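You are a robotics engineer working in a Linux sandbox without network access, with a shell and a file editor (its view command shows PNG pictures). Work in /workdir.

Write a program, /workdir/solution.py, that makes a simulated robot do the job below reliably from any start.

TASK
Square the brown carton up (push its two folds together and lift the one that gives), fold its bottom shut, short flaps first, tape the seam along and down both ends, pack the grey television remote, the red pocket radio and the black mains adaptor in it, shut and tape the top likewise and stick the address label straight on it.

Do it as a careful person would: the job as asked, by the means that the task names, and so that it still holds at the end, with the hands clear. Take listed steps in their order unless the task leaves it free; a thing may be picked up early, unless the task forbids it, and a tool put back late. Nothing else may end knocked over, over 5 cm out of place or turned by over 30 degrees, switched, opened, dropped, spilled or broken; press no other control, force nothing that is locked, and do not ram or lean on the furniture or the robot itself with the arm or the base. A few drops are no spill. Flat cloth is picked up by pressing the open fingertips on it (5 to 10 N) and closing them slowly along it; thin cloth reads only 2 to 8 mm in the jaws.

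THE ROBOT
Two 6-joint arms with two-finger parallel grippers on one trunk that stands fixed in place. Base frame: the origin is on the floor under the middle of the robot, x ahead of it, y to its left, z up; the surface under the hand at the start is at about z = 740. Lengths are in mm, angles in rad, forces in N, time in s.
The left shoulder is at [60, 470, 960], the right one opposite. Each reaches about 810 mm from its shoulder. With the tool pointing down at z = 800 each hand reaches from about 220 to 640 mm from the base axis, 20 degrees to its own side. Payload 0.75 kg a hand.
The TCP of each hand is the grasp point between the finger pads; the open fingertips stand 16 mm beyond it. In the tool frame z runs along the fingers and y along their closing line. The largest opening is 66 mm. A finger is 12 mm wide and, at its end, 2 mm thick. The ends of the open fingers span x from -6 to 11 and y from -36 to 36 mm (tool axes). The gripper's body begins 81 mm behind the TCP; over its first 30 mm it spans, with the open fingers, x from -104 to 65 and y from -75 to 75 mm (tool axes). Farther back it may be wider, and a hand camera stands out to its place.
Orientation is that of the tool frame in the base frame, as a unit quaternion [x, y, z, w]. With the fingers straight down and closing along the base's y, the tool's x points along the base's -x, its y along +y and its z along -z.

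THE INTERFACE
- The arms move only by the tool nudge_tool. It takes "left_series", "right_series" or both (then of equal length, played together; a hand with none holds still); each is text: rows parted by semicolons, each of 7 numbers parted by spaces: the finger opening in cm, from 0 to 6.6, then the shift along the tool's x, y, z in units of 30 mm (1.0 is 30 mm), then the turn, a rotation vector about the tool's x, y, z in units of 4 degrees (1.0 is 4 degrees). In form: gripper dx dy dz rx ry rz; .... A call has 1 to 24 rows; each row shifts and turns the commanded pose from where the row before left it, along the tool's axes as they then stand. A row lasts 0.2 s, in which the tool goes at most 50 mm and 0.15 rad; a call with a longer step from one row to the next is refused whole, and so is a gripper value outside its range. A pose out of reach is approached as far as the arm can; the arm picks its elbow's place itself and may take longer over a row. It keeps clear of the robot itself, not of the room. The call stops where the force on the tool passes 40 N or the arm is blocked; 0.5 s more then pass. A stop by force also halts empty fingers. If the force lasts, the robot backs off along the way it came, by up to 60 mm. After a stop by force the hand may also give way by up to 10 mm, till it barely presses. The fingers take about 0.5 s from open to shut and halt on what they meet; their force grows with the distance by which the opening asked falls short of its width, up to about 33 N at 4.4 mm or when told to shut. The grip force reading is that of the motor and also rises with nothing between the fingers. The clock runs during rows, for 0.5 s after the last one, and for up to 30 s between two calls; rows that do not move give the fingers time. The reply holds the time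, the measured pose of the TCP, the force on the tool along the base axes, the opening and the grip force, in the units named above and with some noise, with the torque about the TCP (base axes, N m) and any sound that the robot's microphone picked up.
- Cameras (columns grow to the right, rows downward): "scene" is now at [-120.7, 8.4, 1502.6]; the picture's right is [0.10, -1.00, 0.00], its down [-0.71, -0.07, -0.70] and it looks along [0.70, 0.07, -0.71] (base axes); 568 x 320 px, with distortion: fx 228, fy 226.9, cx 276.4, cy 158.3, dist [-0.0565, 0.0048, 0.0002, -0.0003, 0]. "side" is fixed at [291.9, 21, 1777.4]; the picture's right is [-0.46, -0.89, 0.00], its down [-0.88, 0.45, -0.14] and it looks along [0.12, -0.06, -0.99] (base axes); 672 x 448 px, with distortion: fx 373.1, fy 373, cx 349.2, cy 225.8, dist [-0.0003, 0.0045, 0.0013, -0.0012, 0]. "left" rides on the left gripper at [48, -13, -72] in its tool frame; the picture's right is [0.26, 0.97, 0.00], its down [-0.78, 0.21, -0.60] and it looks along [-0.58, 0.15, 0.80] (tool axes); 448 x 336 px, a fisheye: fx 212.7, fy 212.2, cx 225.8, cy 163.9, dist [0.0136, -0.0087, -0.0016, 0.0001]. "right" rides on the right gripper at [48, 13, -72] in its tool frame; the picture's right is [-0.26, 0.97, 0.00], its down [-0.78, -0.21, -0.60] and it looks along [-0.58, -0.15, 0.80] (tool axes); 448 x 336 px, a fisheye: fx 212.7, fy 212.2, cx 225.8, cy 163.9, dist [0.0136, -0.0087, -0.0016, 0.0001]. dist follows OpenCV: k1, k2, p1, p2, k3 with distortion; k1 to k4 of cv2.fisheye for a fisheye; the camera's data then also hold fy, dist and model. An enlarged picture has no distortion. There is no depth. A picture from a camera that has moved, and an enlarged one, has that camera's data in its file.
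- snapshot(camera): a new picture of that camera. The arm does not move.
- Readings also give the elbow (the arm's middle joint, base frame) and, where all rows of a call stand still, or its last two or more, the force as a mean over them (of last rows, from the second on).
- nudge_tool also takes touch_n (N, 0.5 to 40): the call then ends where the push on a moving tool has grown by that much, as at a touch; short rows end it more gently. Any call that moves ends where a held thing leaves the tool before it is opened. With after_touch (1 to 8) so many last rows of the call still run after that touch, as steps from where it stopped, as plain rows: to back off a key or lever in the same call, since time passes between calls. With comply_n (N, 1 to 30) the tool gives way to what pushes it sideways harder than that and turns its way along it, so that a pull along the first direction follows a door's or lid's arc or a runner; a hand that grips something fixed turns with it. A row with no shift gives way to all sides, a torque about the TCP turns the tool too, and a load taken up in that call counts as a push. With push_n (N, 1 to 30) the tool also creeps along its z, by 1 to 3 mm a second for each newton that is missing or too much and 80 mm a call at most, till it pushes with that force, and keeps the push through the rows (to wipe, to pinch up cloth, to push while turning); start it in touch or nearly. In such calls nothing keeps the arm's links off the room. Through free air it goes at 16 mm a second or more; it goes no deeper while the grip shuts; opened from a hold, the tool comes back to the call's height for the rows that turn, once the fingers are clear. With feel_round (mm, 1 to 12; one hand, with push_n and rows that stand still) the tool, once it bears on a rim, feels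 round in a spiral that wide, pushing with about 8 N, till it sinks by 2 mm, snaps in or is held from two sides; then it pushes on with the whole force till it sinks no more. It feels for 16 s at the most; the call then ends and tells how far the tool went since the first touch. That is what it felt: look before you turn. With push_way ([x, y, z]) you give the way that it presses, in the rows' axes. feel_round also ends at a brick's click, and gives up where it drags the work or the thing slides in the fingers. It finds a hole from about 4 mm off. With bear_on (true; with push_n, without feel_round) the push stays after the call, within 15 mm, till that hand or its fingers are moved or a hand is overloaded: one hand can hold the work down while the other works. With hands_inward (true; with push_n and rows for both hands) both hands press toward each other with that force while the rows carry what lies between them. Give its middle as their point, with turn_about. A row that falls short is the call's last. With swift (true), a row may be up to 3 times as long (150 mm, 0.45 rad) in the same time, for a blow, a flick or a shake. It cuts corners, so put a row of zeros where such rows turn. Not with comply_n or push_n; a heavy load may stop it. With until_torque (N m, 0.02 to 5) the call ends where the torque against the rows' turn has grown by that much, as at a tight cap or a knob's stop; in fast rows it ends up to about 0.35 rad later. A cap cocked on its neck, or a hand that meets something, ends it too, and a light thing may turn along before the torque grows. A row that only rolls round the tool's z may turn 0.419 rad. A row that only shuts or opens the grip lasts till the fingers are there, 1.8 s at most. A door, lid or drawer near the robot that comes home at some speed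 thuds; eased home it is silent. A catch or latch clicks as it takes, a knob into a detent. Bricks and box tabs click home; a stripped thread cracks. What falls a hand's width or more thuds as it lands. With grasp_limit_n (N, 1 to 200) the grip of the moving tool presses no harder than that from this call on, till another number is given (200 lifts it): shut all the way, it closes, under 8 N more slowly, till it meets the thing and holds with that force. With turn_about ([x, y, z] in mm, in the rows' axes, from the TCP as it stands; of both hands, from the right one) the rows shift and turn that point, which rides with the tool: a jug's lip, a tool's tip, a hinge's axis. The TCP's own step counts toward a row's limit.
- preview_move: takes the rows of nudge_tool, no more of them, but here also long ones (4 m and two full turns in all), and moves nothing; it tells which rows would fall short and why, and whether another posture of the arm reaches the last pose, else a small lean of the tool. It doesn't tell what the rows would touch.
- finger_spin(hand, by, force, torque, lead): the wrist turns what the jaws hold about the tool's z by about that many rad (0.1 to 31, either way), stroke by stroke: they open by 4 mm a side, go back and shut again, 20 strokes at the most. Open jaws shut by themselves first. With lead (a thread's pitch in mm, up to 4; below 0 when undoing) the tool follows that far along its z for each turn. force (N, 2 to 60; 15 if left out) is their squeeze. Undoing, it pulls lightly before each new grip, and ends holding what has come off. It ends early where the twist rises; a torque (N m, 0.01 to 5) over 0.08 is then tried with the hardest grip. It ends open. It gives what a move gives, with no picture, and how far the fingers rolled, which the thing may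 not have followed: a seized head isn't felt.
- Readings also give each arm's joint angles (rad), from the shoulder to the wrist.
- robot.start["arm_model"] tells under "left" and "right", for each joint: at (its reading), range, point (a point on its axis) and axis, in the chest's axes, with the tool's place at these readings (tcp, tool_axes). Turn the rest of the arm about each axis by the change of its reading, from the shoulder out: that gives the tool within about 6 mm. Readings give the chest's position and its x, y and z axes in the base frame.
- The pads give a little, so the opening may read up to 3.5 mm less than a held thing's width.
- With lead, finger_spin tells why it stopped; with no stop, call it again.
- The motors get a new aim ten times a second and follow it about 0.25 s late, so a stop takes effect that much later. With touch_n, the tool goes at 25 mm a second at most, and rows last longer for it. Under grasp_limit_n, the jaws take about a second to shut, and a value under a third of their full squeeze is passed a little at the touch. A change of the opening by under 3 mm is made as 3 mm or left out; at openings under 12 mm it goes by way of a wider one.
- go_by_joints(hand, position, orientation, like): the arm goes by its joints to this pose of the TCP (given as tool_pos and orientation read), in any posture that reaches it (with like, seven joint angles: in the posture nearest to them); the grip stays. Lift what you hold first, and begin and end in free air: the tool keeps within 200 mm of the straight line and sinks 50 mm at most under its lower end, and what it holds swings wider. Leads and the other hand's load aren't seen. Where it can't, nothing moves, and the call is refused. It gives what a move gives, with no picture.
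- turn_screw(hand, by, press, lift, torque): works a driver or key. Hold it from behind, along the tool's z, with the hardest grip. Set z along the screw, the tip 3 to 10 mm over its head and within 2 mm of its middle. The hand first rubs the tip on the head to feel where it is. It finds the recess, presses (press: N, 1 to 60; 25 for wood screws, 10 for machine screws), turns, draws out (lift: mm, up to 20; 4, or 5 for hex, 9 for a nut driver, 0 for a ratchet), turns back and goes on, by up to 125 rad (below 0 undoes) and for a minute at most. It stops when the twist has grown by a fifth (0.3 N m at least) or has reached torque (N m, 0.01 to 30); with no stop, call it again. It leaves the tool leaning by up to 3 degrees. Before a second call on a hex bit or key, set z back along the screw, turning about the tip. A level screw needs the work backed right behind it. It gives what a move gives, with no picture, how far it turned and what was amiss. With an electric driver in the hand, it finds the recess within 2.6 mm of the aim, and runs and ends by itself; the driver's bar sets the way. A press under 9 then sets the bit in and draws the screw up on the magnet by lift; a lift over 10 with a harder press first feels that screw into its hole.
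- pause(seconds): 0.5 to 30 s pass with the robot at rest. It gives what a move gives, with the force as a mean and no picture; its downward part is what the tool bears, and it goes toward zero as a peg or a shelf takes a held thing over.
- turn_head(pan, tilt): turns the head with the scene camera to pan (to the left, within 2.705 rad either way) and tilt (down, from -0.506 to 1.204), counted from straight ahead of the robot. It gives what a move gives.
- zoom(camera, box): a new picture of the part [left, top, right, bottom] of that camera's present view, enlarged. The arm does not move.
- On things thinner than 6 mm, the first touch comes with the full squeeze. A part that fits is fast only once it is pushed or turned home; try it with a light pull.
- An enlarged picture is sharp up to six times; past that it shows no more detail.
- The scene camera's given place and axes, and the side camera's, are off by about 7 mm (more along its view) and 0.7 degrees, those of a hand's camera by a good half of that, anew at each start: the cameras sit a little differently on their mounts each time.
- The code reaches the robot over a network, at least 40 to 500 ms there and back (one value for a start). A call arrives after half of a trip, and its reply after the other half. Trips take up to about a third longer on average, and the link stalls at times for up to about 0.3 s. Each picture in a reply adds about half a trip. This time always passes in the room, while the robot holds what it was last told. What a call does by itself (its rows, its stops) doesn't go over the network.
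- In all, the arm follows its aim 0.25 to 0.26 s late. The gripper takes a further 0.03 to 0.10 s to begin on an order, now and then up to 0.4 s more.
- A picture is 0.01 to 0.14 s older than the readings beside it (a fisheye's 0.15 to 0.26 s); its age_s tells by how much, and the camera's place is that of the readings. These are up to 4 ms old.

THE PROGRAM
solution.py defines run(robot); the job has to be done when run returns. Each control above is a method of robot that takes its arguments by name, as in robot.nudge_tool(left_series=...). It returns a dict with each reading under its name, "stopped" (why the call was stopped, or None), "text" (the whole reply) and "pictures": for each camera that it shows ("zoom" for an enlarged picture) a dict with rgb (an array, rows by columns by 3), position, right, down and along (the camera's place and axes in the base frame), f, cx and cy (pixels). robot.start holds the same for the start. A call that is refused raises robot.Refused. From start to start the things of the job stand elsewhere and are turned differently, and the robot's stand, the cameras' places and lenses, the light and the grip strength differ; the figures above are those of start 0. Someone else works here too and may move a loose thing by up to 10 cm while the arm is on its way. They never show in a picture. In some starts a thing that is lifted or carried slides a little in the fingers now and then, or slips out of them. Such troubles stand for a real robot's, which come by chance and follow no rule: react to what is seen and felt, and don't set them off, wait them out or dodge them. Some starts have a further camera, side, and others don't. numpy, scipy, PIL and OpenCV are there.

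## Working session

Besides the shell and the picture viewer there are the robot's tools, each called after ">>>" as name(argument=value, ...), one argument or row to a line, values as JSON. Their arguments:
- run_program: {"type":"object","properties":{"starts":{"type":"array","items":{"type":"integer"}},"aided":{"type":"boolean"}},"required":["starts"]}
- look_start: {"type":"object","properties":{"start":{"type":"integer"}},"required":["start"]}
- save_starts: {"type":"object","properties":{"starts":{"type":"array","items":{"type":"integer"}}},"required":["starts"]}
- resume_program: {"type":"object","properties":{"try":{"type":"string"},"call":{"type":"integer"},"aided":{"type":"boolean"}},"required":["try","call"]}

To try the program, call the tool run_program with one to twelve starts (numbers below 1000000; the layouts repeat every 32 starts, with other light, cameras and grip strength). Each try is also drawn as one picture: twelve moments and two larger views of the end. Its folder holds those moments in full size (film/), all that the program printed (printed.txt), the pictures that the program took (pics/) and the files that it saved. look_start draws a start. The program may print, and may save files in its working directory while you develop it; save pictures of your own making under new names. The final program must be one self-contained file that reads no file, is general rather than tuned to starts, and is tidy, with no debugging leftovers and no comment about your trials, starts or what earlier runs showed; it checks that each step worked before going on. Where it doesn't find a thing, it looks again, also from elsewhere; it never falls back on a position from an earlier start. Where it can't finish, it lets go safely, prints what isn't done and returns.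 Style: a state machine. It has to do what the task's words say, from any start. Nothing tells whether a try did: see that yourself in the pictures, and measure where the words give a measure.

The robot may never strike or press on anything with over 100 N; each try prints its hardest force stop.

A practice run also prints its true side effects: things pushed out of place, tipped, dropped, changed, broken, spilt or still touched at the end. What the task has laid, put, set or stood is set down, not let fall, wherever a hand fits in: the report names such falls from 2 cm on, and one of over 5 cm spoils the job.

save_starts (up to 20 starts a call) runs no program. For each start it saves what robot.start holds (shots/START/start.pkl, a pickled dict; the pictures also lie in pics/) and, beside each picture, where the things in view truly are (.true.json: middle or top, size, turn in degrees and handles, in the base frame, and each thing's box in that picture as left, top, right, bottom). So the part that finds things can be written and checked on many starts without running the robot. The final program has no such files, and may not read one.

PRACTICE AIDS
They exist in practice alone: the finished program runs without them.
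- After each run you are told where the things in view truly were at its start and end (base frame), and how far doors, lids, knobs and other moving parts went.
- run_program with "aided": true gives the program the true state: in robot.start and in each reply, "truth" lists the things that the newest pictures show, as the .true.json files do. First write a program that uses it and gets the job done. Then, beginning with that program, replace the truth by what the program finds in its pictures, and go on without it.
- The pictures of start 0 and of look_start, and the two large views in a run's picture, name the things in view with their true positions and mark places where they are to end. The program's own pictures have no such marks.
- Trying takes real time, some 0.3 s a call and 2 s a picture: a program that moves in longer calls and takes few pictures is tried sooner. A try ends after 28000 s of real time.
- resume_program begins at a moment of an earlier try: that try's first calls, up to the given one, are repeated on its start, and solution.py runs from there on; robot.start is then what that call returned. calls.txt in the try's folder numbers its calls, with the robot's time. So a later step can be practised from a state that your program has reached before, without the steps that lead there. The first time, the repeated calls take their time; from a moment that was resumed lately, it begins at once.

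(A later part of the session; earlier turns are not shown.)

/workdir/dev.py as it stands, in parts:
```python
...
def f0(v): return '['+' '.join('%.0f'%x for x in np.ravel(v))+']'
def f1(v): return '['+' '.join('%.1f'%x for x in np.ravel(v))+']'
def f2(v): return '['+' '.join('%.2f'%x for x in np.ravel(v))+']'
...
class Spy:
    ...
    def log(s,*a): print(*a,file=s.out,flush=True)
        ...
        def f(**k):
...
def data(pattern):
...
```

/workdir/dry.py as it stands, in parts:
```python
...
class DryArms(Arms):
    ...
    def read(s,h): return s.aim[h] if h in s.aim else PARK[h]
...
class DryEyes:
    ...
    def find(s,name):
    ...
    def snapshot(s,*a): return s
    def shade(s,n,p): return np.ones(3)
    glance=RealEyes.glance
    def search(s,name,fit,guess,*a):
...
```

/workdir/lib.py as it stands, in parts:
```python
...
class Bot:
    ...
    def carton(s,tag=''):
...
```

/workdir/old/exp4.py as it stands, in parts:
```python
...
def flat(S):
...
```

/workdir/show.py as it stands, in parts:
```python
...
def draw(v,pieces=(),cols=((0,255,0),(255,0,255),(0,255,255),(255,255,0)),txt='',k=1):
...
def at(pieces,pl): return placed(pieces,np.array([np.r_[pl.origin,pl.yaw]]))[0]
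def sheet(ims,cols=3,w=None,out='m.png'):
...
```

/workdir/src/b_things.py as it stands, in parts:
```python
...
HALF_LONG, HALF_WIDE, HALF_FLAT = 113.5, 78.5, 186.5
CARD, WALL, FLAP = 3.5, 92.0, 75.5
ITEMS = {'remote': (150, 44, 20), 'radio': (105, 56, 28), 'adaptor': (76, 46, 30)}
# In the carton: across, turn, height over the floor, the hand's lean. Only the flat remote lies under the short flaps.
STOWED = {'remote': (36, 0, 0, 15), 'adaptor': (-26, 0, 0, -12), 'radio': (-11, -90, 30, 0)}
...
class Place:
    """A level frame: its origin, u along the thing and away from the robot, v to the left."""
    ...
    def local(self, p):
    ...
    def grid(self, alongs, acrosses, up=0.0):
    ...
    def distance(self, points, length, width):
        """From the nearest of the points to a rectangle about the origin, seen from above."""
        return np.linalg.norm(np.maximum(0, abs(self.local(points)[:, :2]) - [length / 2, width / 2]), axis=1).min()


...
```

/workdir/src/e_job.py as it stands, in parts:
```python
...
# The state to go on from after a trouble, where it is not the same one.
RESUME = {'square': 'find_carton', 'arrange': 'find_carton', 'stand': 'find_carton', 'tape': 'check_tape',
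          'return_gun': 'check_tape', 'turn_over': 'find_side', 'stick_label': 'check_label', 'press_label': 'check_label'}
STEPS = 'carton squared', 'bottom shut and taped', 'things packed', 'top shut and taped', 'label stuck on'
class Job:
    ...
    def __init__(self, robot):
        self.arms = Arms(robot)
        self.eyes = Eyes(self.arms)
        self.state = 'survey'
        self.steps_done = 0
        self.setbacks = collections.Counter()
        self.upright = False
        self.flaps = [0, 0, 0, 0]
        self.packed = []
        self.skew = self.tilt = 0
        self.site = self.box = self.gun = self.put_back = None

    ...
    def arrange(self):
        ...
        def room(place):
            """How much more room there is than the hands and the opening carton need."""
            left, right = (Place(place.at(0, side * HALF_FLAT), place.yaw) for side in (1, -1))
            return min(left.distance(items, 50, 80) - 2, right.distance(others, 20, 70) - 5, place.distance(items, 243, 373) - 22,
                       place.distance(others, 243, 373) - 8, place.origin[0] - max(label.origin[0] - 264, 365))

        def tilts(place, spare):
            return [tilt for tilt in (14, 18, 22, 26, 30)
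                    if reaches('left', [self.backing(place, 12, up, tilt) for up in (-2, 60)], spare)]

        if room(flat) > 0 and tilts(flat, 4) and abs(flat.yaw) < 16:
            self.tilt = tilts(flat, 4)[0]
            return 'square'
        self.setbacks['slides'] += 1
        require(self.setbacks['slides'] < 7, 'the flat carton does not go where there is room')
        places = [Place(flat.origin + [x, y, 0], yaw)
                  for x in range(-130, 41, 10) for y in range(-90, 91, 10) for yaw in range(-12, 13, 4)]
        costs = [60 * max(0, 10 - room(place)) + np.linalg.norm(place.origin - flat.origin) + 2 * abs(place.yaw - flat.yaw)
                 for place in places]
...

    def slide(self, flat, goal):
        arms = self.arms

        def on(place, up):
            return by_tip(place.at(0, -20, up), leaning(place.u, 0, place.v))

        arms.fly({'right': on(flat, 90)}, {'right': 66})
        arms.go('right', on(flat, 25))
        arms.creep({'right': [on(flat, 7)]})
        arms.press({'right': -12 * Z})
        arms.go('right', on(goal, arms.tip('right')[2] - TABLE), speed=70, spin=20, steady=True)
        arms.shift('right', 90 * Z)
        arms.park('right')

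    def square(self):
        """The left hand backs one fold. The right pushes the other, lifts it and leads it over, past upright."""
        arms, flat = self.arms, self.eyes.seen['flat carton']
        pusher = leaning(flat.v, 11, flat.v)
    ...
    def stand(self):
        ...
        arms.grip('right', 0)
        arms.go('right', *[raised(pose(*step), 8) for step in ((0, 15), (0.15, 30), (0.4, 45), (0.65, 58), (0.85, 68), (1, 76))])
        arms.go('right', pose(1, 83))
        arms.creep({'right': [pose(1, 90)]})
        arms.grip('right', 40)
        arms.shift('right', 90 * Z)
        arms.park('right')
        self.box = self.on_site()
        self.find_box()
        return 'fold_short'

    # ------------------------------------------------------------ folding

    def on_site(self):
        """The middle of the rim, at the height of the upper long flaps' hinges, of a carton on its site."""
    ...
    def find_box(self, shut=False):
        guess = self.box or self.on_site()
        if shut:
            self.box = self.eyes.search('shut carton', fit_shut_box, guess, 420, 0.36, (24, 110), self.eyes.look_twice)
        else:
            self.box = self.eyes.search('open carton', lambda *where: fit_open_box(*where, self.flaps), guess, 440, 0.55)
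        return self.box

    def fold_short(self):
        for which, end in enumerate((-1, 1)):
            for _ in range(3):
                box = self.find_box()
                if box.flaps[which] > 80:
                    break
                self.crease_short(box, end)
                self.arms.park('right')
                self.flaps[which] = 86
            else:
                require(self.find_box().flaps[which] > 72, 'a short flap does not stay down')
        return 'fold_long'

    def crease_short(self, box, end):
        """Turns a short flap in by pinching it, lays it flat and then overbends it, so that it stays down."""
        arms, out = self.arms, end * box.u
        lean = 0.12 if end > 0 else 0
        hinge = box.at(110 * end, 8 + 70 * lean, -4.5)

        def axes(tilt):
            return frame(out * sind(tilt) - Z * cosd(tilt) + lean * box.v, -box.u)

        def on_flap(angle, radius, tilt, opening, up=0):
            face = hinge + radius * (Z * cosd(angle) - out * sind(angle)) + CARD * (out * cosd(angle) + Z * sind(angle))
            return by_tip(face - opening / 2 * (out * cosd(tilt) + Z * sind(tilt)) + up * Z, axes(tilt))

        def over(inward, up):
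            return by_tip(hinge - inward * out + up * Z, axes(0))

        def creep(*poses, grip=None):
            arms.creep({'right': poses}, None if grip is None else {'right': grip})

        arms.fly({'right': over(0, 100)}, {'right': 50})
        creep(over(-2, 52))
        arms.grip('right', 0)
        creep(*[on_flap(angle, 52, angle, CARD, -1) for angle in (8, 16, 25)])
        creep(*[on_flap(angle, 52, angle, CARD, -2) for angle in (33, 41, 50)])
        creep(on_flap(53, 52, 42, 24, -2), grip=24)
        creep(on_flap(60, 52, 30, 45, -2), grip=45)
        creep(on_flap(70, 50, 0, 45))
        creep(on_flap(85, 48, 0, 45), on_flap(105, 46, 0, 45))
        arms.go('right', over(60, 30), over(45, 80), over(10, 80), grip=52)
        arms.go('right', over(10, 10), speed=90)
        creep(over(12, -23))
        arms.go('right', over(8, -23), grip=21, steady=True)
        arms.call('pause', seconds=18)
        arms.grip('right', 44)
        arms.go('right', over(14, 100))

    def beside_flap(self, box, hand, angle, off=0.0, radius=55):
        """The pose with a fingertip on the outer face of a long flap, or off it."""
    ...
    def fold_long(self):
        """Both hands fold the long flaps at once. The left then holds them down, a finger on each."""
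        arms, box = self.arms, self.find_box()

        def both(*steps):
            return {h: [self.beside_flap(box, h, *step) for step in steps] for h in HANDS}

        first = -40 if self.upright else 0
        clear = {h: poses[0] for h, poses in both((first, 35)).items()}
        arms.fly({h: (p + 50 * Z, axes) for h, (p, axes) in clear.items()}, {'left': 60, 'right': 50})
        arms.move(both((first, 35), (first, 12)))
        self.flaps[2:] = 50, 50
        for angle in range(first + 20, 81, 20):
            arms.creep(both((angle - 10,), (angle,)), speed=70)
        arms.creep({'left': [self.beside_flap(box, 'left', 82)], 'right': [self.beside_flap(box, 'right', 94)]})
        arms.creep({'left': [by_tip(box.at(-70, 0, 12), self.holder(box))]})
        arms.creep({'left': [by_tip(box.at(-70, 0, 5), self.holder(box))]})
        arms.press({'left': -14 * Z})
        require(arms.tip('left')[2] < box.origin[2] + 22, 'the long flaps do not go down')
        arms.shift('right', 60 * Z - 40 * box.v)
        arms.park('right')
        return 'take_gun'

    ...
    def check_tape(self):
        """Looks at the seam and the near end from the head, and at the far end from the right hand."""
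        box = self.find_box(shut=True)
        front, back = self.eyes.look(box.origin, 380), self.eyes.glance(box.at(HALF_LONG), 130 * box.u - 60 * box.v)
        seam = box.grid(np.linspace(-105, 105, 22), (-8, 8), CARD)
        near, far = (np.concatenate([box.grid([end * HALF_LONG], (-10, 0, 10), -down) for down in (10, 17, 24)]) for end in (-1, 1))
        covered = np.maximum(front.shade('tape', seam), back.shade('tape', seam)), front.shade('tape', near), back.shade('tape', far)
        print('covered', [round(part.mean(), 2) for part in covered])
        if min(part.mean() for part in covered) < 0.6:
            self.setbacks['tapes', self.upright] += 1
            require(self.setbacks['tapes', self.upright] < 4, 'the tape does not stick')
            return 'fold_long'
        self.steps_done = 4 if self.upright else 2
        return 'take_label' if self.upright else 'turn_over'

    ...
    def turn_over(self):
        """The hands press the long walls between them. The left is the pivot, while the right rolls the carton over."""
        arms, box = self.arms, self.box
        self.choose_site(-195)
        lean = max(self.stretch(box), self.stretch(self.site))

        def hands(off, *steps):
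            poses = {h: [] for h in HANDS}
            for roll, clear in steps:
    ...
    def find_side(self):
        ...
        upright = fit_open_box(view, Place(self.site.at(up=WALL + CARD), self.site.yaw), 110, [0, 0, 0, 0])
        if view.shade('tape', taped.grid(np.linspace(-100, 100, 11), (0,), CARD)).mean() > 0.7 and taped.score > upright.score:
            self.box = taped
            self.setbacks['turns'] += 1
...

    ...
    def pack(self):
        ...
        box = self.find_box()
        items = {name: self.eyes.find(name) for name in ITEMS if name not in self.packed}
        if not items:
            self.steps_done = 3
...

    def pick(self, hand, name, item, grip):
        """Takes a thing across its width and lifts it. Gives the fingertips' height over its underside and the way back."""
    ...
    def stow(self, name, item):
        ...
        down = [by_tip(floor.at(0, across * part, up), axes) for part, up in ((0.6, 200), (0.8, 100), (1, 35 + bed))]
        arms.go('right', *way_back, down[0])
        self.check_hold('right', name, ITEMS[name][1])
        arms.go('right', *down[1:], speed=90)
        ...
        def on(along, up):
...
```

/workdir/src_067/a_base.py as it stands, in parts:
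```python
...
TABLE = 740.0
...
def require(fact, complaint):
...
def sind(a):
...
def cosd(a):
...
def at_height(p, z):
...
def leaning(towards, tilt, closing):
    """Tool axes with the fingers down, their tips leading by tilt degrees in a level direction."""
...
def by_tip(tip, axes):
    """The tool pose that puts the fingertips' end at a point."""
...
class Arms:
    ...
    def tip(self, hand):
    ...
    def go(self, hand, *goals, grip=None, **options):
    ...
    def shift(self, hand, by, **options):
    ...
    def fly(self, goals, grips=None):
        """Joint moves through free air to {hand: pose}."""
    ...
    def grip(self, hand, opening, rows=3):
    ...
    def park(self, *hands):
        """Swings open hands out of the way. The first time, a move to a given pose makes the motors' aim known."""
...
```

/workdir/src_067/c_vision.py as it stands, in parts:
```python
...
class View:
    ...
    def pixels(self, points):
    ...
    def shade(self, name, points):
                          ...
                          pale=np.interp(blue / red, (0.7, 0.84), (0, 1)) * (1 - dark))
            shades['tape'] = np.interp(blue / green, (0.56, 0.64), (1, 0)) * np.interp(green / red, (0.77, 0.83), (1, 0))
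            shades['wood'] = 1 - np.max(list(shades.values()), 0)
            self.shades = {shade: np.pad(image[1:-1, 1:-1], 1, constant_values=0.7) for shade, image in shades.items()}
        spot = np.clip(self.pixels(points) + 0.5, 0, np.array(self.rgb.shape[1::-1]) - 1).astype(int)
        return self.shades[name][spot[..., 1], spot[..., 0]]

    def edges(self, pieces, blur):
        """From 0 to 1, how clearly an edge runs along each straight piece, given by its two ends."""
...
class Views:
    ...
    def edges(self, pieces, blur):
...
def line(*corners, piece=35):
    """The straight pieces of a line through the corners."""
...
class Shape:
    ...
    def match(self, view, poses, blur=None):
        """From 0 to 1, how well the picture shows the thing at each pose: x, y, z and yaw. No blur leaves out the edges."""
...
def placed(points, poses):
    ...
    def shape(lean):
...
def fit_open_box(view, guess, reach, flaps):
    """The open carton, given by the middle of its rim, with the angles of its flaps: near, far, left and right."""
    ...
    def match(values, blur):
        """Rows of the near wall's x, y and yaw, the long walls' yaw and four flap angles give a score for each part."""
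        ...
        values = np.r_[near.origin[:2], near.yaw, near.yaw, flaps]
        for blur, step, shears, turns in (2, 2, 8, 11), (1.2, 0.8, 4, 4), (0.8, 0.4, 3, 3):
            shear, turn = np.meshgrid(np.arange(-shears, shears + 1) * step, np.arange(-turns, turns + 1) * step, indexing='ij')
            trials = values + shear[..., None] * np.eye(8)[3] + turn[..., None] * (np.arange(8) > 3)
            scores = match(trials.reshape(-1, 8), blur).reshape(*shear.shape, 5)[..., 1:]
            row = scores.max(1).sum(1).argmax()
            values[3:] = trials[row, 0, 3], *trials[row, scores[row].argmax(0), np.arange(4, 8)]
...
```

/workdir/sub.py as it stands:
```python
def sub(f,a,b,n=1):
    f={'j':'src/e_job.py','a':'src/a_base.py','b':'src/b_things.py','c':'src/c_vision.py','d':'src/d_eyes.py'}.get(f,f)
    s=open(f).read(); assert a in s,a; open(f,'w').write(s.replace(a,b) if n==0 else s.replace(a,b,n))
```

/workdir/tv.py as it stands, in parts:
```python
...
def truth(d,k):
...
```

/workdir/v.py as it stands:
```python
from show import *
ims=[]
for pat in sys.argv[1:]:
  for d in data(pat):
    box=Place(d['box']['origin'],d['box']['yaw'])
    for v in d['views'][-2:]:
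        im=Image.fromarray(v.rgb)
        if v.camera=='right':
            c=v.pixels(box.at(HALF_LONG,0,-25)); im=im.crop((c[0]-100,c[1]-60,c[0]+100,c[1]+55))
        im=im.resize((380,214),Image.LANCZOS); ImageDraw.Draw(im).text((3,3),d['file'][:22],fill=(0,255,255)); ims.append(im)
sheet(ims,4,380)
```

View /workdir/m.png

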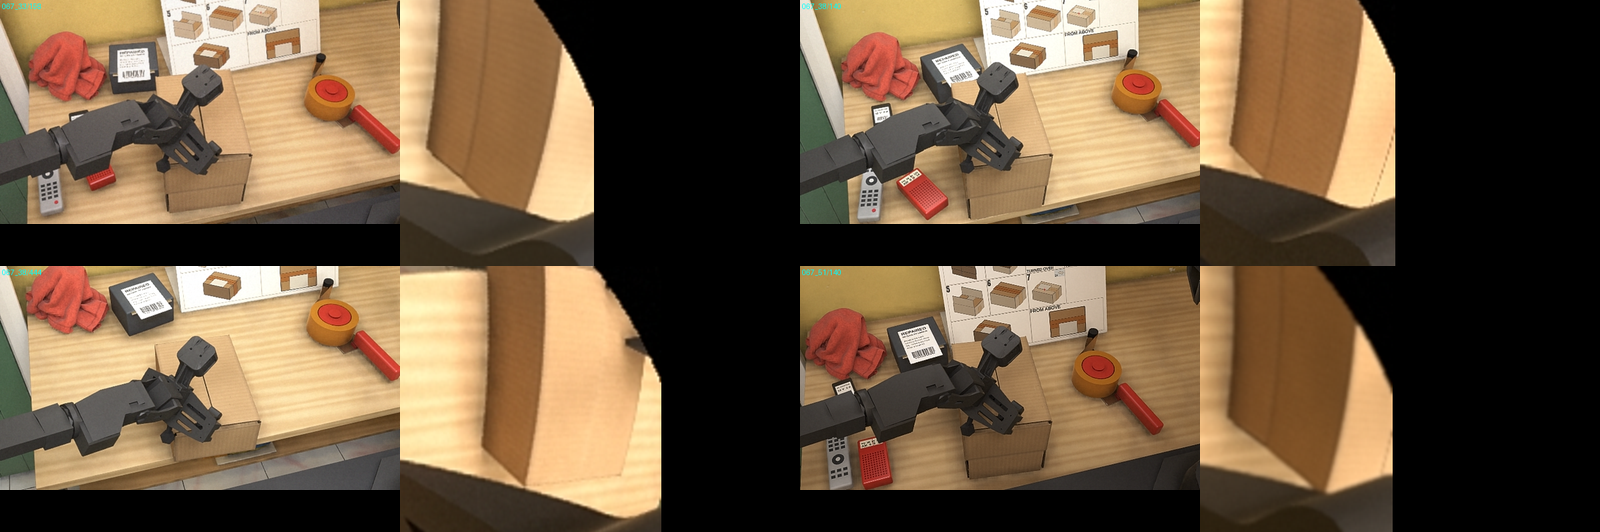

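```bash
cd /workdir && cat > t6.py <<'E'
from show import *
from tv import truth
import time
ims=[]; bad=0
for d in data('0[6-9]*/data/*_open-carton'):
    if 'inside' not in d['truth']: continue
    T=truth(d,'box'); rim=835.5 if d['upright'] else 907.5; T=Place(at_height(T.origin,rim),T.yaw)
    v=d['views'][0]; n=d['file'].replace('data/','').replace('_open-carton.pkl','').replace('start','')
    w='top' if d['upright'] else 'bottom'; tr=d['truth']
    ang=lambda k:(tr[k+' '+w+' flap']['now'] if k+' '+w+' flap' in tr and tr[k+' '+w+' flap']['t']>d['t']-3 else np.nan)
    names=('left','right','back','front') if d['upright'] else ('right','left','front','back')
    A=np.array([ang(k) for k in names])
    if d['state']=='fold_long' and (A[2]>80 or d['flaps'][2]==50): continue
    g=Place(T.at(8,-9),T.yaw+3); t=time.time()
    p=fit_open_box(v,g,40,d['flaps']); e=np.nan_to_num(p.flaps-A); pe=T.local(p.origin)[:2]
    if abs(e).max()>14 or abs(pe).max()>8 or p.score<.6 or len(sys.argv)>1: print(n,d['state'][:9],int(d['upright']),f0(A),f0(p.flaps),f0(pe),f1(p.yaw-T.yaw),'%.2f'%p.score)
print(time.time()-t)
E
python3 t6.py
```

```text
067_33/105 fold_shor 0 [81 0 nan -0] [17 0 0 -1] [-4 1] [-0.1] 0.69
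067_38/250 pack 1 [-0 0 -27 nan] [14 4 -14 -27] [-0 -2] [-0.5] 0.59
067_38/289 pack 1 [-0 0 -27 nan] [15 5 2 -24] [0 -2] [-1.1] 0.59
067_38/307 pack 1 [-0 0 -27 nan] [12 2 -12 -28] [-4 0] [0.1] 0.57
067_38/327 pack 1 [-0 0 -27 nan] [-4 7 3 -26] [3 -1] [-0.7] 0.61
067_38/347 pack 1 [-0 0 -27 nan] [-3 5 -15 -28] [1 -0] [-0.4] 0.59
067_38/348 fold_shor 1 [-0 0 -27 nan] [-3 4 -14 -27] [-0 -1] [-0.4] 0.60
067_38/366 fold_shor 1 [84 0 -27 nan] [84 2 -13 -27] [-3 -1] [0.2] 0.72
067_38/367 fold_shor 1 [84 0 -27 nan] [85 2 -13 -28] [-2 -0] [0.3] 0.71
067_38/387 fold_shor 1 [84 77 -27 nan] [85 75 -12 -28] [-2 0] [-0.0] 0.74
067_38/405 fold_shor 1 [84 80 -27 nan] [83 94 -11 -28] [-3 1] [0.3] 0.73
067_38/425 fold_shor 1 [84 82 -27 nan] [83 78 -11 -29] [-3 1] [-0.3] 0.74
067_38/426 fold_long 1 [84 82 -27 nan] [84 79 -12 -28] [-2 0] [-0.5] 0.75
067_39/114 fold_shor 0 [0 0 0 -1] [16 3 -0 -3] [-0 2] [0.5] 0.68
067_39/157 fold_shor 0 [84 22 nan -1] [84 86 -4 -2] [-3 0] [-1.2] 0.58
067_39/166 fold_shor 0 [84 22 nan -1] [84 84 -4 -2] [-4 -1] [-1.9] 0.60
067_53/124 fold_shor 0 [86 21 0 0] [97 98 -2 2] [9 -1] [-0.1] 0.60
067_53/125 fold_long 0 [86 21 0 0] [94 90 -0 2] [2 -2] [-0.3] 0.58
0.3220810890197754
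```

```bash
cd /workdir && cat > t7.py <<'E'
from show import *
from tv import truth
from plot import panel
ims=[]; R=[]
short=line((-74,0),(-74,79),(74,79),(74,0))
for d in data('0[6-9]*/data/*_open-carton'):
    if 'inside' not in d['truth']: continue
    T=truth(d,'box'); rim=835.5 if d['upright'] else 907.5; T=Place(at_height(T.origin,rim),T.yaw)
    v=d['views'][0]; n=d['file'].replace('data/','').replace('_open-carton.pkl','').replace('start','')
    w='top' if d['upright'] else 'bottom'; tr=d['truth']
    ang=lambda k:(tr[k+' '+w+' flap']['now'] if k+' '+w+' flap' in tr and tr[k+' '+w+' flap']['t']>d['t']-3 else np.nan)
    names=('left','right','back','front') if d['upright'] else ('right','left','front','back')
    A=np.array([ang(k) for k in names])
    if d['flaps'][2]==50: continue
    p=fit_open_box(v,Place(T.at(8,-9),T.yaw+3),40,d['flaps']); out=[]
    for k,side in enumerate((-1,1)):
        an=np.arange(-20,111,2.)
        P=np.stack(np.broadcast_arrays(side*(112-short[...,1]*sind(an[:,None,None])),short[...,0],short[...,1]*cosd(an[:,None,None])-4),-1)
        s=v.edges(placed(P,np.array([np.r_[p.origin,p.yaw]]))[0],1.2).mean(1)
        lo,hi=an<50,an>=64
        out.append('%3.0f: %3.0f %.2f %3.0f %.2f'%(A[k],an[lo][s[lo].argmax()],s[lo].max(),an[hi][s[hi].argmax()],s[hi].max()))
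        if not np.isnan(A[k]): R.append((k,A[k]>60,s[hi].max()-s[lo].max(),n))
for k in 0,1:
    for down in 0,1:
        r=sorted((round(x[2],2),x[3]) for x in R if x[0]==k and x[1]==down); print(k,down,len(r),[(float(a),b) for a,b in r[:3]+r[-4:]])
E
python3 t7.py
```

```text
0 0 23 [(-0.23, '067_53/085'), (-0.2, '067_53/084'), (-0.18, '067_51/087'), (0.04, '067_38/250'), (0.04, '067_38/327'), (0.05, '067_38/267'), (0.06, '067_38/289')]
0 1 35 [(-0.03, '067_53/125'), (0.1, '067_55/125'), (0.1, '067_59/117'), (0.22, '067_38/405'), (0.23, '067_59/138'), (0.26, '067_38/425'), (0.28, '067_51/125')]
1 0 44 [(-0.46, '067_38/103'), (-0.45, '067_39/133'), (-0.44, '067_51/106'), (0.11, '067_38/289'), (0.12, '067_38/347'), (0.13, '067_38/307'), (0.13, '067_38/348')]
1 1 14 [(0.04, '067_51/124'), (0.07, '067_59/139'), (0.08, '067_33/143'), (0.35, '067_38/387'), (0.37, '067_38/124'), (0.37, '067_38/125'), (0.48, '067_38/426')]
```

```bash
cd /workdir && sed -i 's/^for k in 0,1:/print([(x[0],round(x[2],2),x[3]) for x in R if x[3] in ("067_39\/157","067_39\/166","067_53\/124","067_53\/125","067_33\/105")])\nfor k in 0,1:/' t7.py && python3 t7.py | head -1; python3 - <<'E'
from show import *
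ims=[]
for p in '067_start39/data/157*','067_start53/data/124*','067_start51/data/124*open*','067_start38/data/348*open*':
    for d in data(p): ims.append(draw(d['views'][0],txt=d['file']))
sheet(ims,2,640)
E
```

```text
[(0, np.float64(0.2), '067_33/105'), (1, np.float64(-0.28), '067_33/105'), (0, np.float64(0.18), '067_39/157'), (1, np.float64(-0.26), '067_39/157'), (0, np.float64(0.2), '067_39/166'), (1, np.float64(-0.19), '067_39/166'), (0, np.float64(0.17), '067_53/124'), (1, np.float64(-0.24), '067_53/124'), (0, np.float64(-0.03), '067_53/125'), (1, np.float64(-0.26), '067_53/125')]
```

View /workdir/m.png

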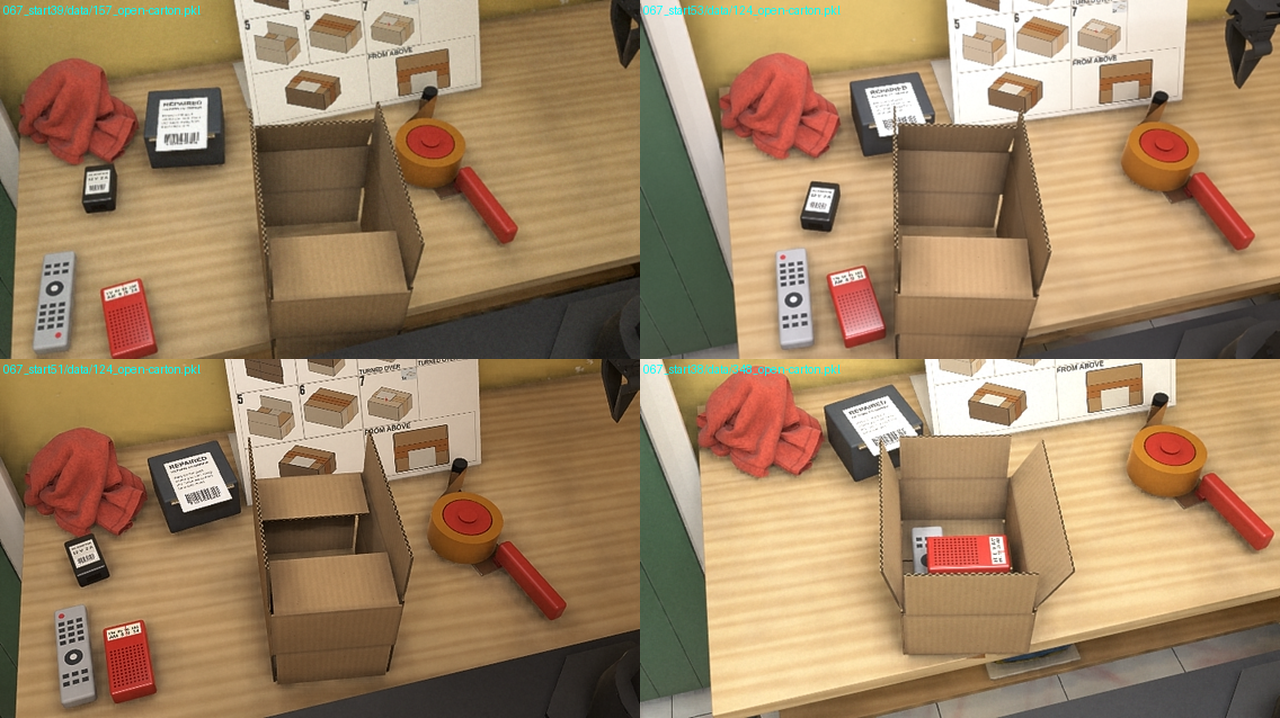

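```bash
cd /workdir && python3 - <<'E'
from sub import sub
sub('c',"for blur, step, shears, turns in (2, 2, 8, 11), (1.2, 0.8, 4, 4), (0.8, 0.4, 3, 3):","for blur, step, shears, turns in (2, 2, 8, 11), (1.2, 0.8, 4, 4), (1.2, 2, 0, 48), (0.8, 0.4, 3, 3):")
sub('c',"""            scores = match(trials.reshape(-1, 8), blur).reshape(*shear.shape, 5)[..., 1:]
""","""            unlikely = 0.03 * (abs(trials[..., 4:] - flaps) > 25) + (abs(trials[..., 4:] - 35) > 75)
            scores = match(trials.reshape(-1, 8), blur).reshape(*shear.shape, 5)[..., 1:] - unlikely
""")
E
sed -i "s/('left','right','back','front') if/('left','right','front','back') if/" t6.py; python3 t6.py; python3 v.py '067*/data/*after-check_tape' '07*/data/*after-check_tape'
```

```text
067_33/105 fold_shor 0 [81 0 nan -0] [17 0 0 -1] [-4 1] [-0.1] 0.69
067_38/250 pack 1 [-0 0 nan -27] [15 3 -11 -29] [-1 0] [0.9] 0.60
067_38/289 pack 1 [-0 0 nan -27] [13 5 2 -24] [0 -3] [-1.1] 0.60
067_38/307 pack 1 [-0 0 nan -27] [11 5 -15 -27] [2 -0] [0.1] 0.58
067_53/124 fold_shor 0 [86 21 0 0] [86 16 -2 0] [-10 0] [-0.3] 0.60
0.4375607967376709
```

View /workdir/m.png

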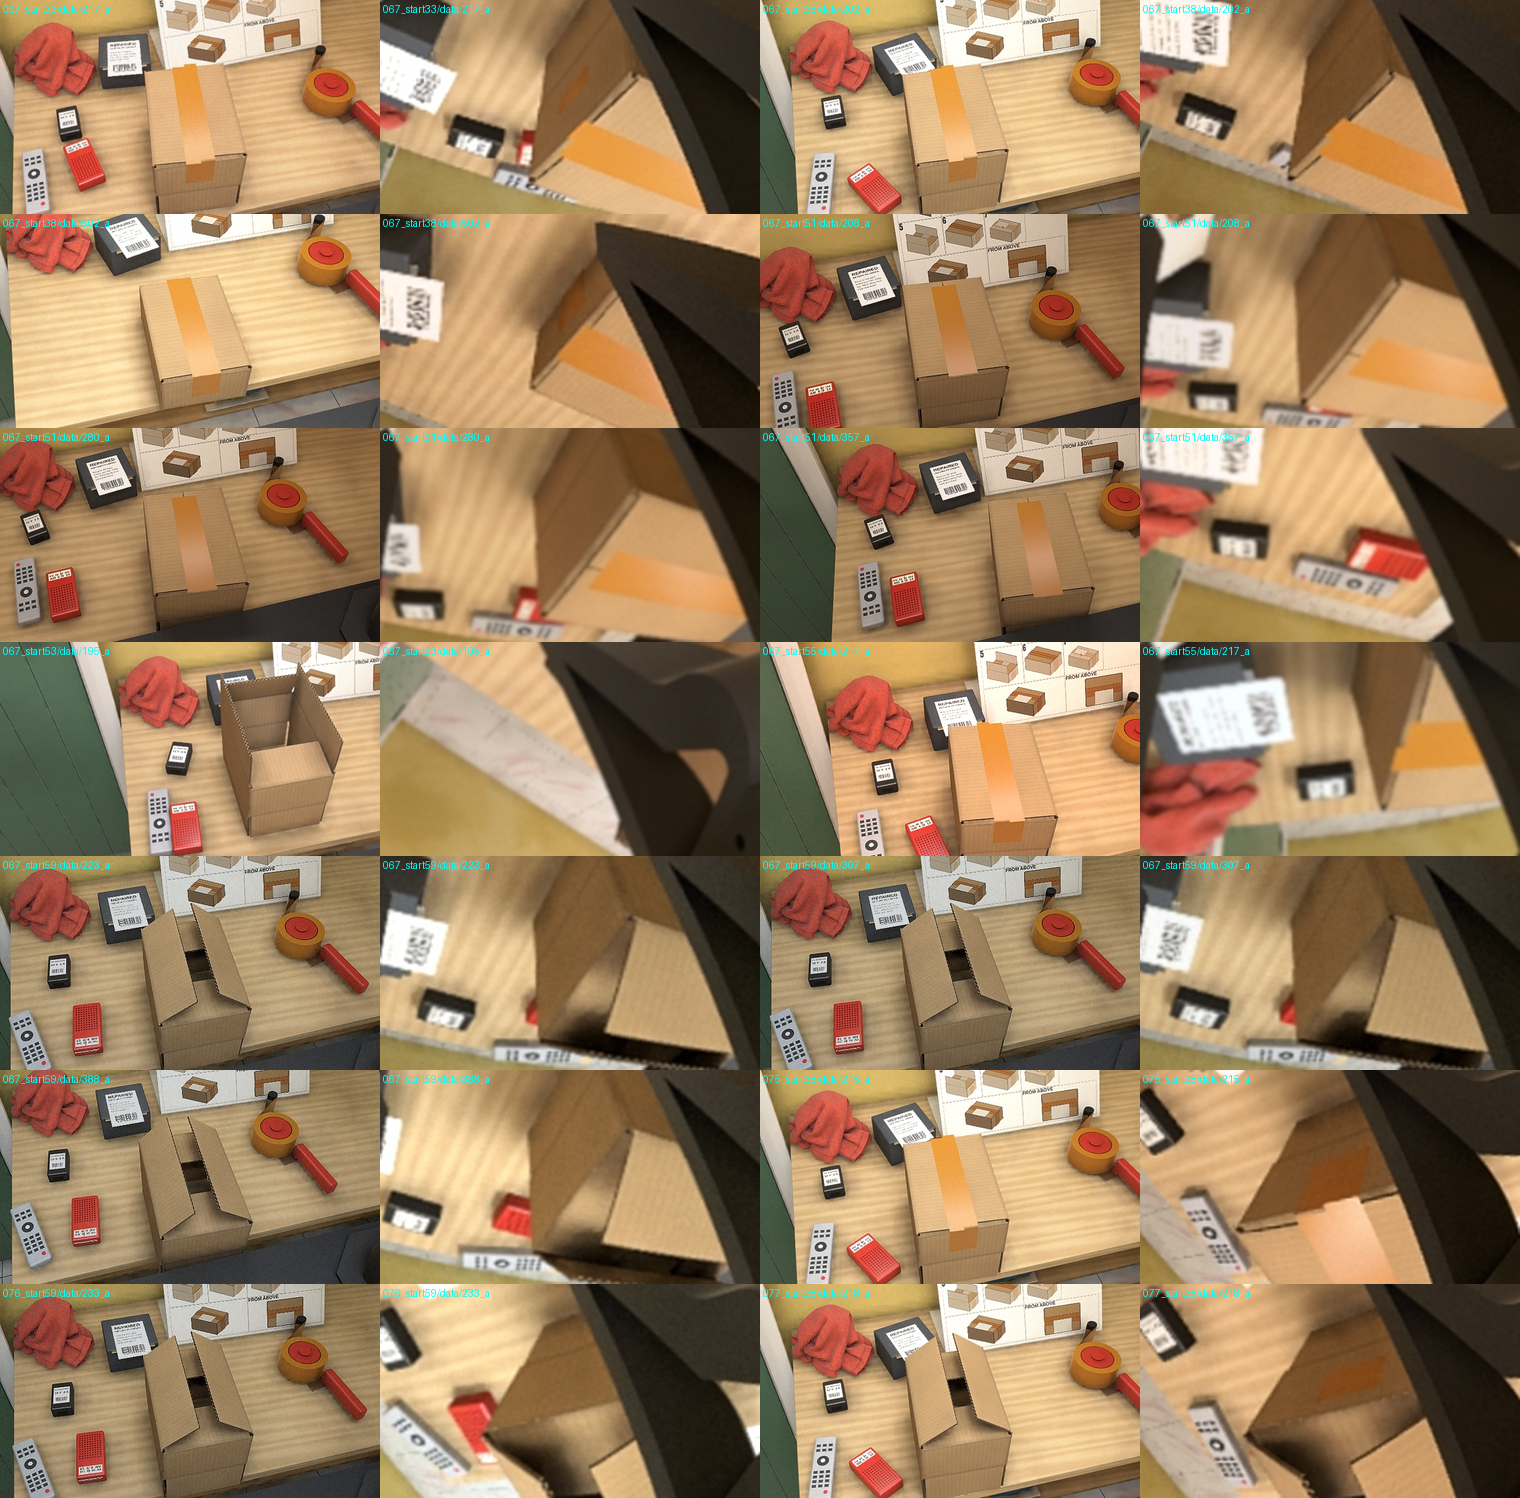

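```bash
cd /workdir && cat > t8.py <<'E'
from show import *
from tv import truth
def col(v,P):
    s=np.clip(v.pixels(P)+.5,0,np.array(v.rgb.shape[1::-1])-1).astype(int); return np.log(cv2.GaussianBlur(v.rgb,(0,0),.8)[s[...,1],s[...,0]]+5.)
for pat in ('067_start33','067_start38','067_start51','067_start59','07*'):
  for d in data(pat+'/data/*after-check_tape'):
    box=Place(d['box']['origin'],d['box']['yaw']); f,b=d['views'][-2:]
    def c(v,al,up):
        m=col(v,box.grid([al],(-12,-6,0,6,12),up)).mean(0); s=col(v,box.grid([al],(-44,-38,38,44),up)).mean(0); e=m-s
        return '%d/%d'%(100*(e[0]-e[1]),100*(e[0]-e[2]))
    print(d['file'][:20],'seam',' '.join(c(f,a,CARD) for a in (-100,-80,-60,-30,0,50,100)),'near',' '.join(c(f,-HALF_LONG,-u) for u in (8,16,24,32,40)),'far',' '.join(c(b,HALF_LONG,-u) for u in (8,16,24,32,40)))
E
python3 t8.py
```

```text
067_start33/data/217 seam 0/2 2/5 5/15 11/36 15/55 18/74 20/80 near 10/26 20/57 19/55 19/54 18/51 far 0/3 0/-1 0/0 3/8 10/28
067_start38/data/202 seam 2/4 4/7 8/20 13/40 16/58 18/75 23/92 near 19/55 18/52 19/50 18/48 17/49 far 5/21 0/0 1/1 0/1 0/0
067_start38/data/502 seam 3/5 2/5 5/13 11/32 15/51 18/71 19/81 near 18/47 18/46 17/46 17/45 17/45 far 5/16 1/3 0/0 1/3 8/24
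067_start51/data/208 seam 4/-4 7/7 11/21 16/43 19/61 21/79 0/0 near 0/1 0/0 0/0 0/0 0/0 far 0/0 0/0 0/0 0/-1 0/0
067_start51/data/280 seam 9/14 6/0 4/-6 6/0 11/21 18/57 0/0 near 0/0 0/0 0/0 0/0 0/0 far 0/0 0/0 0/0 0/0 0/0
067_start51/data/357 seam 0/0 0/0 0/0 0/4 -1/-3 1/3 -7/-17 near 0/2 -1/-1 -2/-3 0/0 0/2 far -6/-10 2/12 8/23 6/17 0/3
067_start59/data/223 seam -1/-2 -1/0 0/0 0/2 4/12 0/0 0/0 near 0/-1 0/0 0/0 0/0 0/1 far 1/3 0/0 0/0 0/0 0/1
067_start59/data/307 seam -1/0 0/0 0/-1 -1/1 4/8 -1/0 0/1 near 0/0 0/0 0/0 0/1 0/0 far 0/0 0/0 0/1 0/1 0/1
067_start59/data/388 seam -1/-2 0/-2 0/-1 -1/-2 4/6 0/0 0/-1 near 0/0 0/0 0/0 0/0 0/0 far -4/-8 0/0 0/-1 0/0 0/0
075_start38/data/215 seam 3/4 4/9 8/21 13/40 16/58 18/75 24/93 near 18/52 18/49 17/47 17/46 17/46 far 20/57 20/60 23/66 23/61 25/69
076_start59/data/233 seam -1/0 0/0 0/-2 2/5 3/7 -1/0 0/2 near 0/0 1/0 0/1 -1/-1 0/0 far 6/17 9/22 9/24 9/22 11/25
077_start38/data/218 seam -2/-2 0/0 0/-1 3/7 2/4 0/0 0/-2 near 0/0 0/0 0/0 0/0 0/0 far 1/1 1/1 9/26 15/49 15/44
```

```bash
cd /workdir && python3 - <<'E'
from sub import sub
# tape check
sub('c',"""            shades['tape'] = np.interp(blue / green, (0.56, 0.64), (1, 0)) * np.interp(green / red, (0.77, 0.83), (1, 0))
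""","")
sub('c',"""        spot = np.clip(self.pixels(points) + 0.5, 0, np.array(self.rgb.shape[1::-1]) - 1).astype(int)
        return self.shades[name][spot[..., 1], spot[..., 0]]
""","""        return self.sample(self.shades[name], points)

    def sample(self, image, points):
        spot = np.clip(self.pixels(points) + 0.5, 0, np.array(image.shape[1::-1]) - 1).astype(int)
        return image[spot[..., 1], spot[..., 0]]

    def taped(self, box, spots):
        \"\"\"The share of spots (along, up) on the carton's middle line that are redder than the card beside them, or shine.\"\"\"
        image = np.log(cv2.GaussianBlur(self.rgb, (0, 0), 0.8) + 5.0)
        middle, beside = (np.array([self.sample(image, box.grid([along], acrosses, up)).mean(0) for along, up in spots])
                          for acrosses in ((-13, -7, 7, 13), (-44, -38, 38, 44)))
        red, green, _ = (middle - beside).T
        return np.mean((red - green > 0.07) | ((red - green > 0.005) & (red > 0.05)))
""")
sub('b',"# In the carton:","SEAM = [(along, CARD) for along in range(-90, 91, 15)]\n# In the carton:")
s=open('src/e_job.py').read()
a=s.index("        seam = box.grid(np.linspace(-105"); b=s.index("        self.steps_done = 4 if")
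s=s[:a]+"""        near, far = ([(end * HALF_LONG, -down) for down in (10, 16, 22, 28)] for end in (-1, 1))
        print('covered', front.taped(box, SEAM), front.taped(box, near), back.taped(box, far))
        if min(front.taped(box, SEAM), front.taped(box, near), back.taped(box, far)) < 0.7:
            self.setbacks['tapes', self.upright] += 1
            require(self.setbacks['tapes', self.upright] < 4, 'the tape does not stick')
            sprung = fit_open_box(front, box, 24, self.flaps)
            self.box = sprung if sprung.score > 0.55 and front.taped(box, SEAM) < 0.5 else box
            return 'fold_long'
"""+s[b:]
s=s.replace("if view.shade('tape', taped.grid(np.linspace(-100, 100, 11), (0,), CARD)).mean() > 0.7 and","if view.taped(taped, SEAM) > 0.6 and")
open('src/e_job.py','w').write(s)
sub('j',"fit_shut_box, guess, 420, 0.36,","fit_shut_box, guess, 420, 0.3,")
sub('j',"arms, box = self.arms, self.find_box()\n\n        def both(*steps):\n            return {h: [self.beside_flap(box, h, *step)","arms, box = self.arms, self.box\n\n        def both(*steps):\n            return {h: [self.beside_flap(box, h, *step)")
sub('j',"""'stand': 'find_carton', 'tape': 'check_tape',
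          'return_gun': 'check_tape', 'turn_over': 'find_side', 'stick_label': 'check_label', 'press_label': 'check_label'}""",
"""'stand': 'find_carton', 'fold_long': 'check_tape', 'tape': 'check_tape',
          'return_gun': 'check_tape', 'turn_over': 'find_side', 'stick_label': 'check_label', 'press_label': 'check_label'}""")
# creasing
sub('j',"""        creep(over(-2, 52))
        arms.grip('right', 0)
        creep(*[on_flap(angle, 52, angle, CARD, -1) for angle in (8, 16, 25)])
        creep(*[on_flap(angle, 52, angle, CARD, -2) for angle in (33, 41, 50)])
        creep(on_flap(53, 52, 42, 24, -2), grip=24)
        creep(on_flap(60, 52, 30, 45, -2), grip=45)
        creep(on_flap(70, 50, 0, 45))
        creep(on_flap(85, 48, 0, 45), on_flap(105, 46, 0, 45))
""","""        creep(over(-2, 54))
        arms.grip('right', 0)
        creep(*[on_flap(angle, 54, angle, CARD, -1) for angle in (8, 16, 25)])
        creep(*[on_flap(angle, 54, angle, CARD, -2) for angle in (33, 42, 52)])
        for opening, angle, radius, tilt in (16, 64, 50, 46), (34, 77, 46, 20), (45, 88, 44, 0):
            arms.grip('right', opening)
            creep(on_flap(angle, radius, tilt, opening))
        creep(on_flap(105, 43, 0, 45))
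""")
sub('j',"""        def creep(*poses, grip=None):
            arms.creep({'right': poses}, None if grip is None else {'right': grip})
""","""        def creep(*poses):
            arms.creep({'right': poses})
""")
sub('j',"""        creep(over(12, -23))
        arms.go('right', over(8, -23), grip=21, steady=True)
""","""        creep(over(9, -23))
        arms.grip('right', 21)
""")
sub('j',"""            else:
                require(self.find_box().flaps[which] > 72, 'a short flap does not stay down')
        return 'fold_long'
""","""            else:
                require(self.find_box().flaps[which] > 72, 'a short flap does not stay down')
        if not self.upright:
            self.recentre()
        return 'fold_long'

    def recentre(self):
        \"\"\"Takes a carton that has strayed by its right long flap and drags it back to its site.\"\"\"
        arms, box = self.arms, self.box
        if np.linalg.norm(box.origin - self.on_site().origin) < 16 and abs(box.yaw - self.site.yaw) < 7:
            return

        def on_flap(place, up):
            return by_tip(place.at(0, 55 * sind(box.flaps[3]) - 77, up), leaning(place.u, 0, place.v))

        arms.fly({'right': on_flap(box, 115)}, {'right': 44})
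        arms.creep({'right': [on_flap(box, 52)]})
        arms.grip('right', 0)
        arms.go('right', on_flap(self.on_site(), 52), speed=50, spin=15, steady=True)
        arms.grip('right', 40)
        arms.shift('right', 70 * Z)
        arms.park('right')
        self.box = self.on_site()
        self.find_box()
""")
sub('j',"""        arms, box = self.arms, self.find_box()

        def both(*steps):
            return {h: [self.beside_flap(box, h, angle * part""","""        self.find_box()
        self.recentre()
        arms, box = self.arms, self.box

        def both(*steps):
            return {h: [self.beside_flap(box, h, angle * part""")
# arranging
sub('b',"""        \"\"\"From the nearest of the points to a rectangle about the origin, seen from above.\"\"\"
        return np.linalg.norm(np.maximum(0, abs(self.local(points)[:, :2]) - [length / 2, width / 2]), axis=1).min()
""","""        \"\"\"From the nearest of the points to a rectangle about the origin, seen from above; below 0 for one inside.\"\"\"
        beyond = abs(self.local(points)[:, :2]) - [length / 2, width / 2]
        return (np.linalg.norm(beyond.clip(0), axis=1) + beyond.max(1).clip(max=0)).min()
""")
sub('j',"""        if room(flat) > 0 and tilts(flat, 4) and abs(flat.yaw) < 16:""","""        if room(flat) > -2 * self.setbacks['slides'] and tilts(flat, 4) and abs(flat.yaw) < 16:""")
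sub('j',"""    def slide(self, flat, goal):
        arms = self.arms
""","""    def slide(self, flat, goal):
        \"\"\"Presses the fingertips on the flat carton and rubs it to and fro, for it turns only while it slides.\"\"\"
        arms, legs = self.arms, 1 + int(abs(goal.yaw - flat.yaw) / 2)
        way = [Place(flat.origin + (goal.origin - flat.origin) * k / legs + 11 * (-1)**k * X, flat.yaw + (goal.yaw - flat.yaw) * k / legs)
               for k in range(1, legs)]
""")
sub('j',"arms.go('right', on(goal, arms.tip('right')[2] - TABLE), speed=70, spin=20, steady=True)","arms.go('right', *[on(place, arms.tip('right')[2] - TABLE) for place in way + [goal]], speed=50, steady=True)")
# stowing
sub('j',"""        items = {name: self.eyes.find(name) for name in ITEMS if name not in self.packed}
""","""        if self.carried and not self.lies_outside(self.carried):
            self.packed.append(self.carried)
        self.carried = None
        items = {name: self.eyes.find(name) for name in ITEMS if name not in self.packed}
""")
sub('j',"""    def pick(self, hand, name, item, grip):""","""    def lies_outside(self, name):
        try:
            return self.box.distance(self.eyes.find(name).origin[None], 2 * HALF_LONG, 2 * HALF_WIDE) > 0
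        except Trouble:
            return False

    def pick(self, hand, name, item, grip):""")
sub('j',"""        arms.go('right', *way_back, down[0])
""","""        self.carried = name
        arms.go('right', *way_back, down[0])
""")
sub('j',"""        arms.park('right')
        self.packed.append(name)
""","""        arms.park('right')
        if stowed.score > 0.65:
            self.packed.append(name)
            self.carried = None
""")
sub('j',"self.site = self.box = self.gun = self.put_back = None","self.site = self.box = self.gun = self.carried = self.put_back = None")
sub('dry.py',"    def shade(s,n,p): return np.ones(3)\n","    def taped(s,*a): return 1\n")
E
cat > t8.py <<'E'
from show import *
for pat in ('067_start33','067_start38','067_start51','067_start59','07*'):
  for d in data(pat+'/data/*after-check_tape'):
    box=Place(d['box']['origin'],d['box']['yaw']); f,b=d['views'][-2:]
    near, far = ([(end * HALF_LONG, -down) for down in (10, 16, 22, 28)] for end in (-1, 1))
    s=fit_open_box(f,box,24,[86,86,50,50])
    print(d['file'][:20],f2([f.taped(box,SEAM),f.taped(box,near),b.taped(box,far)]),'%.2f'%s.score,f0(s.flaps),f0(box.local(s.origin)),f1(s.yaw-box.yaw))
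E
python3 t8.py; python3 dry.py $(seq 0 28) 2>&1 | cut -c1-150 | awk '{printf "%s ;  ", $0} NR%2==0{print ""}'; cat t1.py | head -20
```

```text
067_start33/data/217 [0.92 1.00 0.00] 0.57 [87 46 1 51] [-1 4 0] [1.6]
067_start38/data/202 [1.00 1.00 0.00] 0.50 [81 51 40 52] [3 4 0] [1.7]
067_start38/data/502 [1.00 1.00 0.25] 0.44 [74 84 37 54] [1 3 0] [-0.3]
067_start51/data/208 [1.00 0.00 0.00] 0.55 [81 61 -2 55] [-1 -0 0] [-0.6]
067_start51/data/280 [1.00 0.00 0.00] 0.45 [72 85 -4 55] [7 -2 0] [0.2]
067_start51/data/357 [0.00 0.00 0.50] 0.41 [76 43 25 36] [-35 42 0] [25.2]
067_start59/data/223 [0.00 0.00 0.00] 0.59 [89 86 53 47] [-4 0 0] [-0.3]
067_start59/data/307 [0.00 0.00 0.00] 0.59 [91 86 55 47] [-1 1 0] [0.3]
067_start59/data/388 [0.00 0.00 0.00] 0.43 [110 109 35 59] [24 -10 0] [-0.4]
075_start38/data/215 [1.00 1.00 1.00] 0.48 [76 52 36 57] [7 -2 0] [0.7]
076_start59/data/233 [0.00 0.00 1.00] 0.57 [90 86 53 52] [-2 -4 0] [-1.7]
077_start38/data/218 [0.00 0.00 0.25] 0.58 [90 88 54 51] [2 -6 0] [-2.8]
0 758 [350 -195] slide[0 -20] y0>0 | tilt14 ;  1 789 [399 -195] slide[-80 50] y-2>12 | tilt14 ;  
2 763 [350 -195] slide[-30 40] y-13>4 | tilt14 ;  3 740 [395 -195] slide[-10 -30] y-13>-4 | tilt14 ;  
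4 761 [405 -195] slide[-80 0] y7>8 | tilt14 ;  5 766 [373 -195] slide[-60 -10] y-12>8 | tilt14 ;  
6 765 [405 -195] slide[-10 40] y1>12 | tilt26 ;  7 761 [359 -195] slide[-30 -10] y11>-4 | tilt14 ;  
8 785 [377 -195] slide[-60 10] y14>0 | tilt14 ;  9 760 [350 -195] slide[-20 0] y7>-4 | tilt14 ;  
10 766 [405 -195] slide[-100 20] y22>8 | tilt14 ;  11 744 [350 -195] tilt14 ;  
12 763 [371 -195] slide[-50 -50] y6>-4 | tilt14 ;  13 737 [375 -195] slide[0 -20] y2>4 | tilt14 ;  
14 761 [356 -195] slide[-60 10] y6>8 | tilt14 ;  15 783 [387 -195] slide[30 10] y9>12 | tilt14 ;  
16 784 [386 -195] slide[-50 -10] y3>8 | tilt14 ;  17 762 [361 -195] slide[-90 -20] y12>4 | tilt14 ;  
18 762 [350 -195] slide[0 0] y-14>0 | tilt14 ;  19 762 [350 -195] slide[-10 -20] y-15>0 | tilt14 ;  
20 759 [350 -195] slide[-20 0] y6>0 | tilt14 ;  21 714 [386 -224] slide[-50 20] y7>8 | tilt26 ;  
22 737 [388 -195] slide[0 10] y3>0 | tilt14 ;  23 717 [375 -227] slide[-50 -40] y0>8 | tilt30 ;  
24 791 [402 -195] slide[-10 -10] y-17>4 | tilt14 ;  25 768 [368 -195] slide[-50 10] y-14>8 | tilt14 ;  
26 785 [373 -195] slide[-90 0] y3>8 | tilt14 ;  27 763 [364 -195] slide[-50 -30] y0>4 | tilt14 ;  
28 735 [375 -195] slide[0 -20] y0>0 | tilt14 ;  from tv import *
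for d in data('%s/data/*_tube'%sys.argv[1]):
    v=d['views'][0]; T=truth(d,'tube'); t=time.time(); p=fit_tube(v,Place(T.at(20,-25),T.yaw+5),70); W=d['truth']
    print(d['file'],f0(T.local(p.origin)[:2]),f1(p.yaw-T.yaw),'lean',p.lean,'%.2f'%p.score,[(n,W[n]['now']) for n in W if 'wall' in n and 'now' in W[n] and W[n]['t']==d['t']][:1],'%.1fs'%(time.time()-t))
for d in data('%s/data/*_box'%sys.argv[1]):
    v=d['views'][0]; T=truth(d,'box'); t=time.time(); rim=835.5 if d['upright'] else 907.5; p=fit_box(v,Place(at_height(T.at(20,-25),rim),T.yaw+5),80); W=d['truth']
    print(d['file'][9:].replace('data/',''),d['state'],f0(T.local(p.origin)[:2]),f1(p.yaw-T.yaw),'sh%.0f'%p.shear,f0(list(p.flaps.values())),'%.2f'%p.score,'|',' '.join('%s%.0f'%(''.join(w[0] for w in n.split()[:2]),W[n]['now']) for n in sorted(W) if ('top' if d['upright'] else 'bottom') in n or n=='left wall'),'%.1fs'%(time.time()-t))
```

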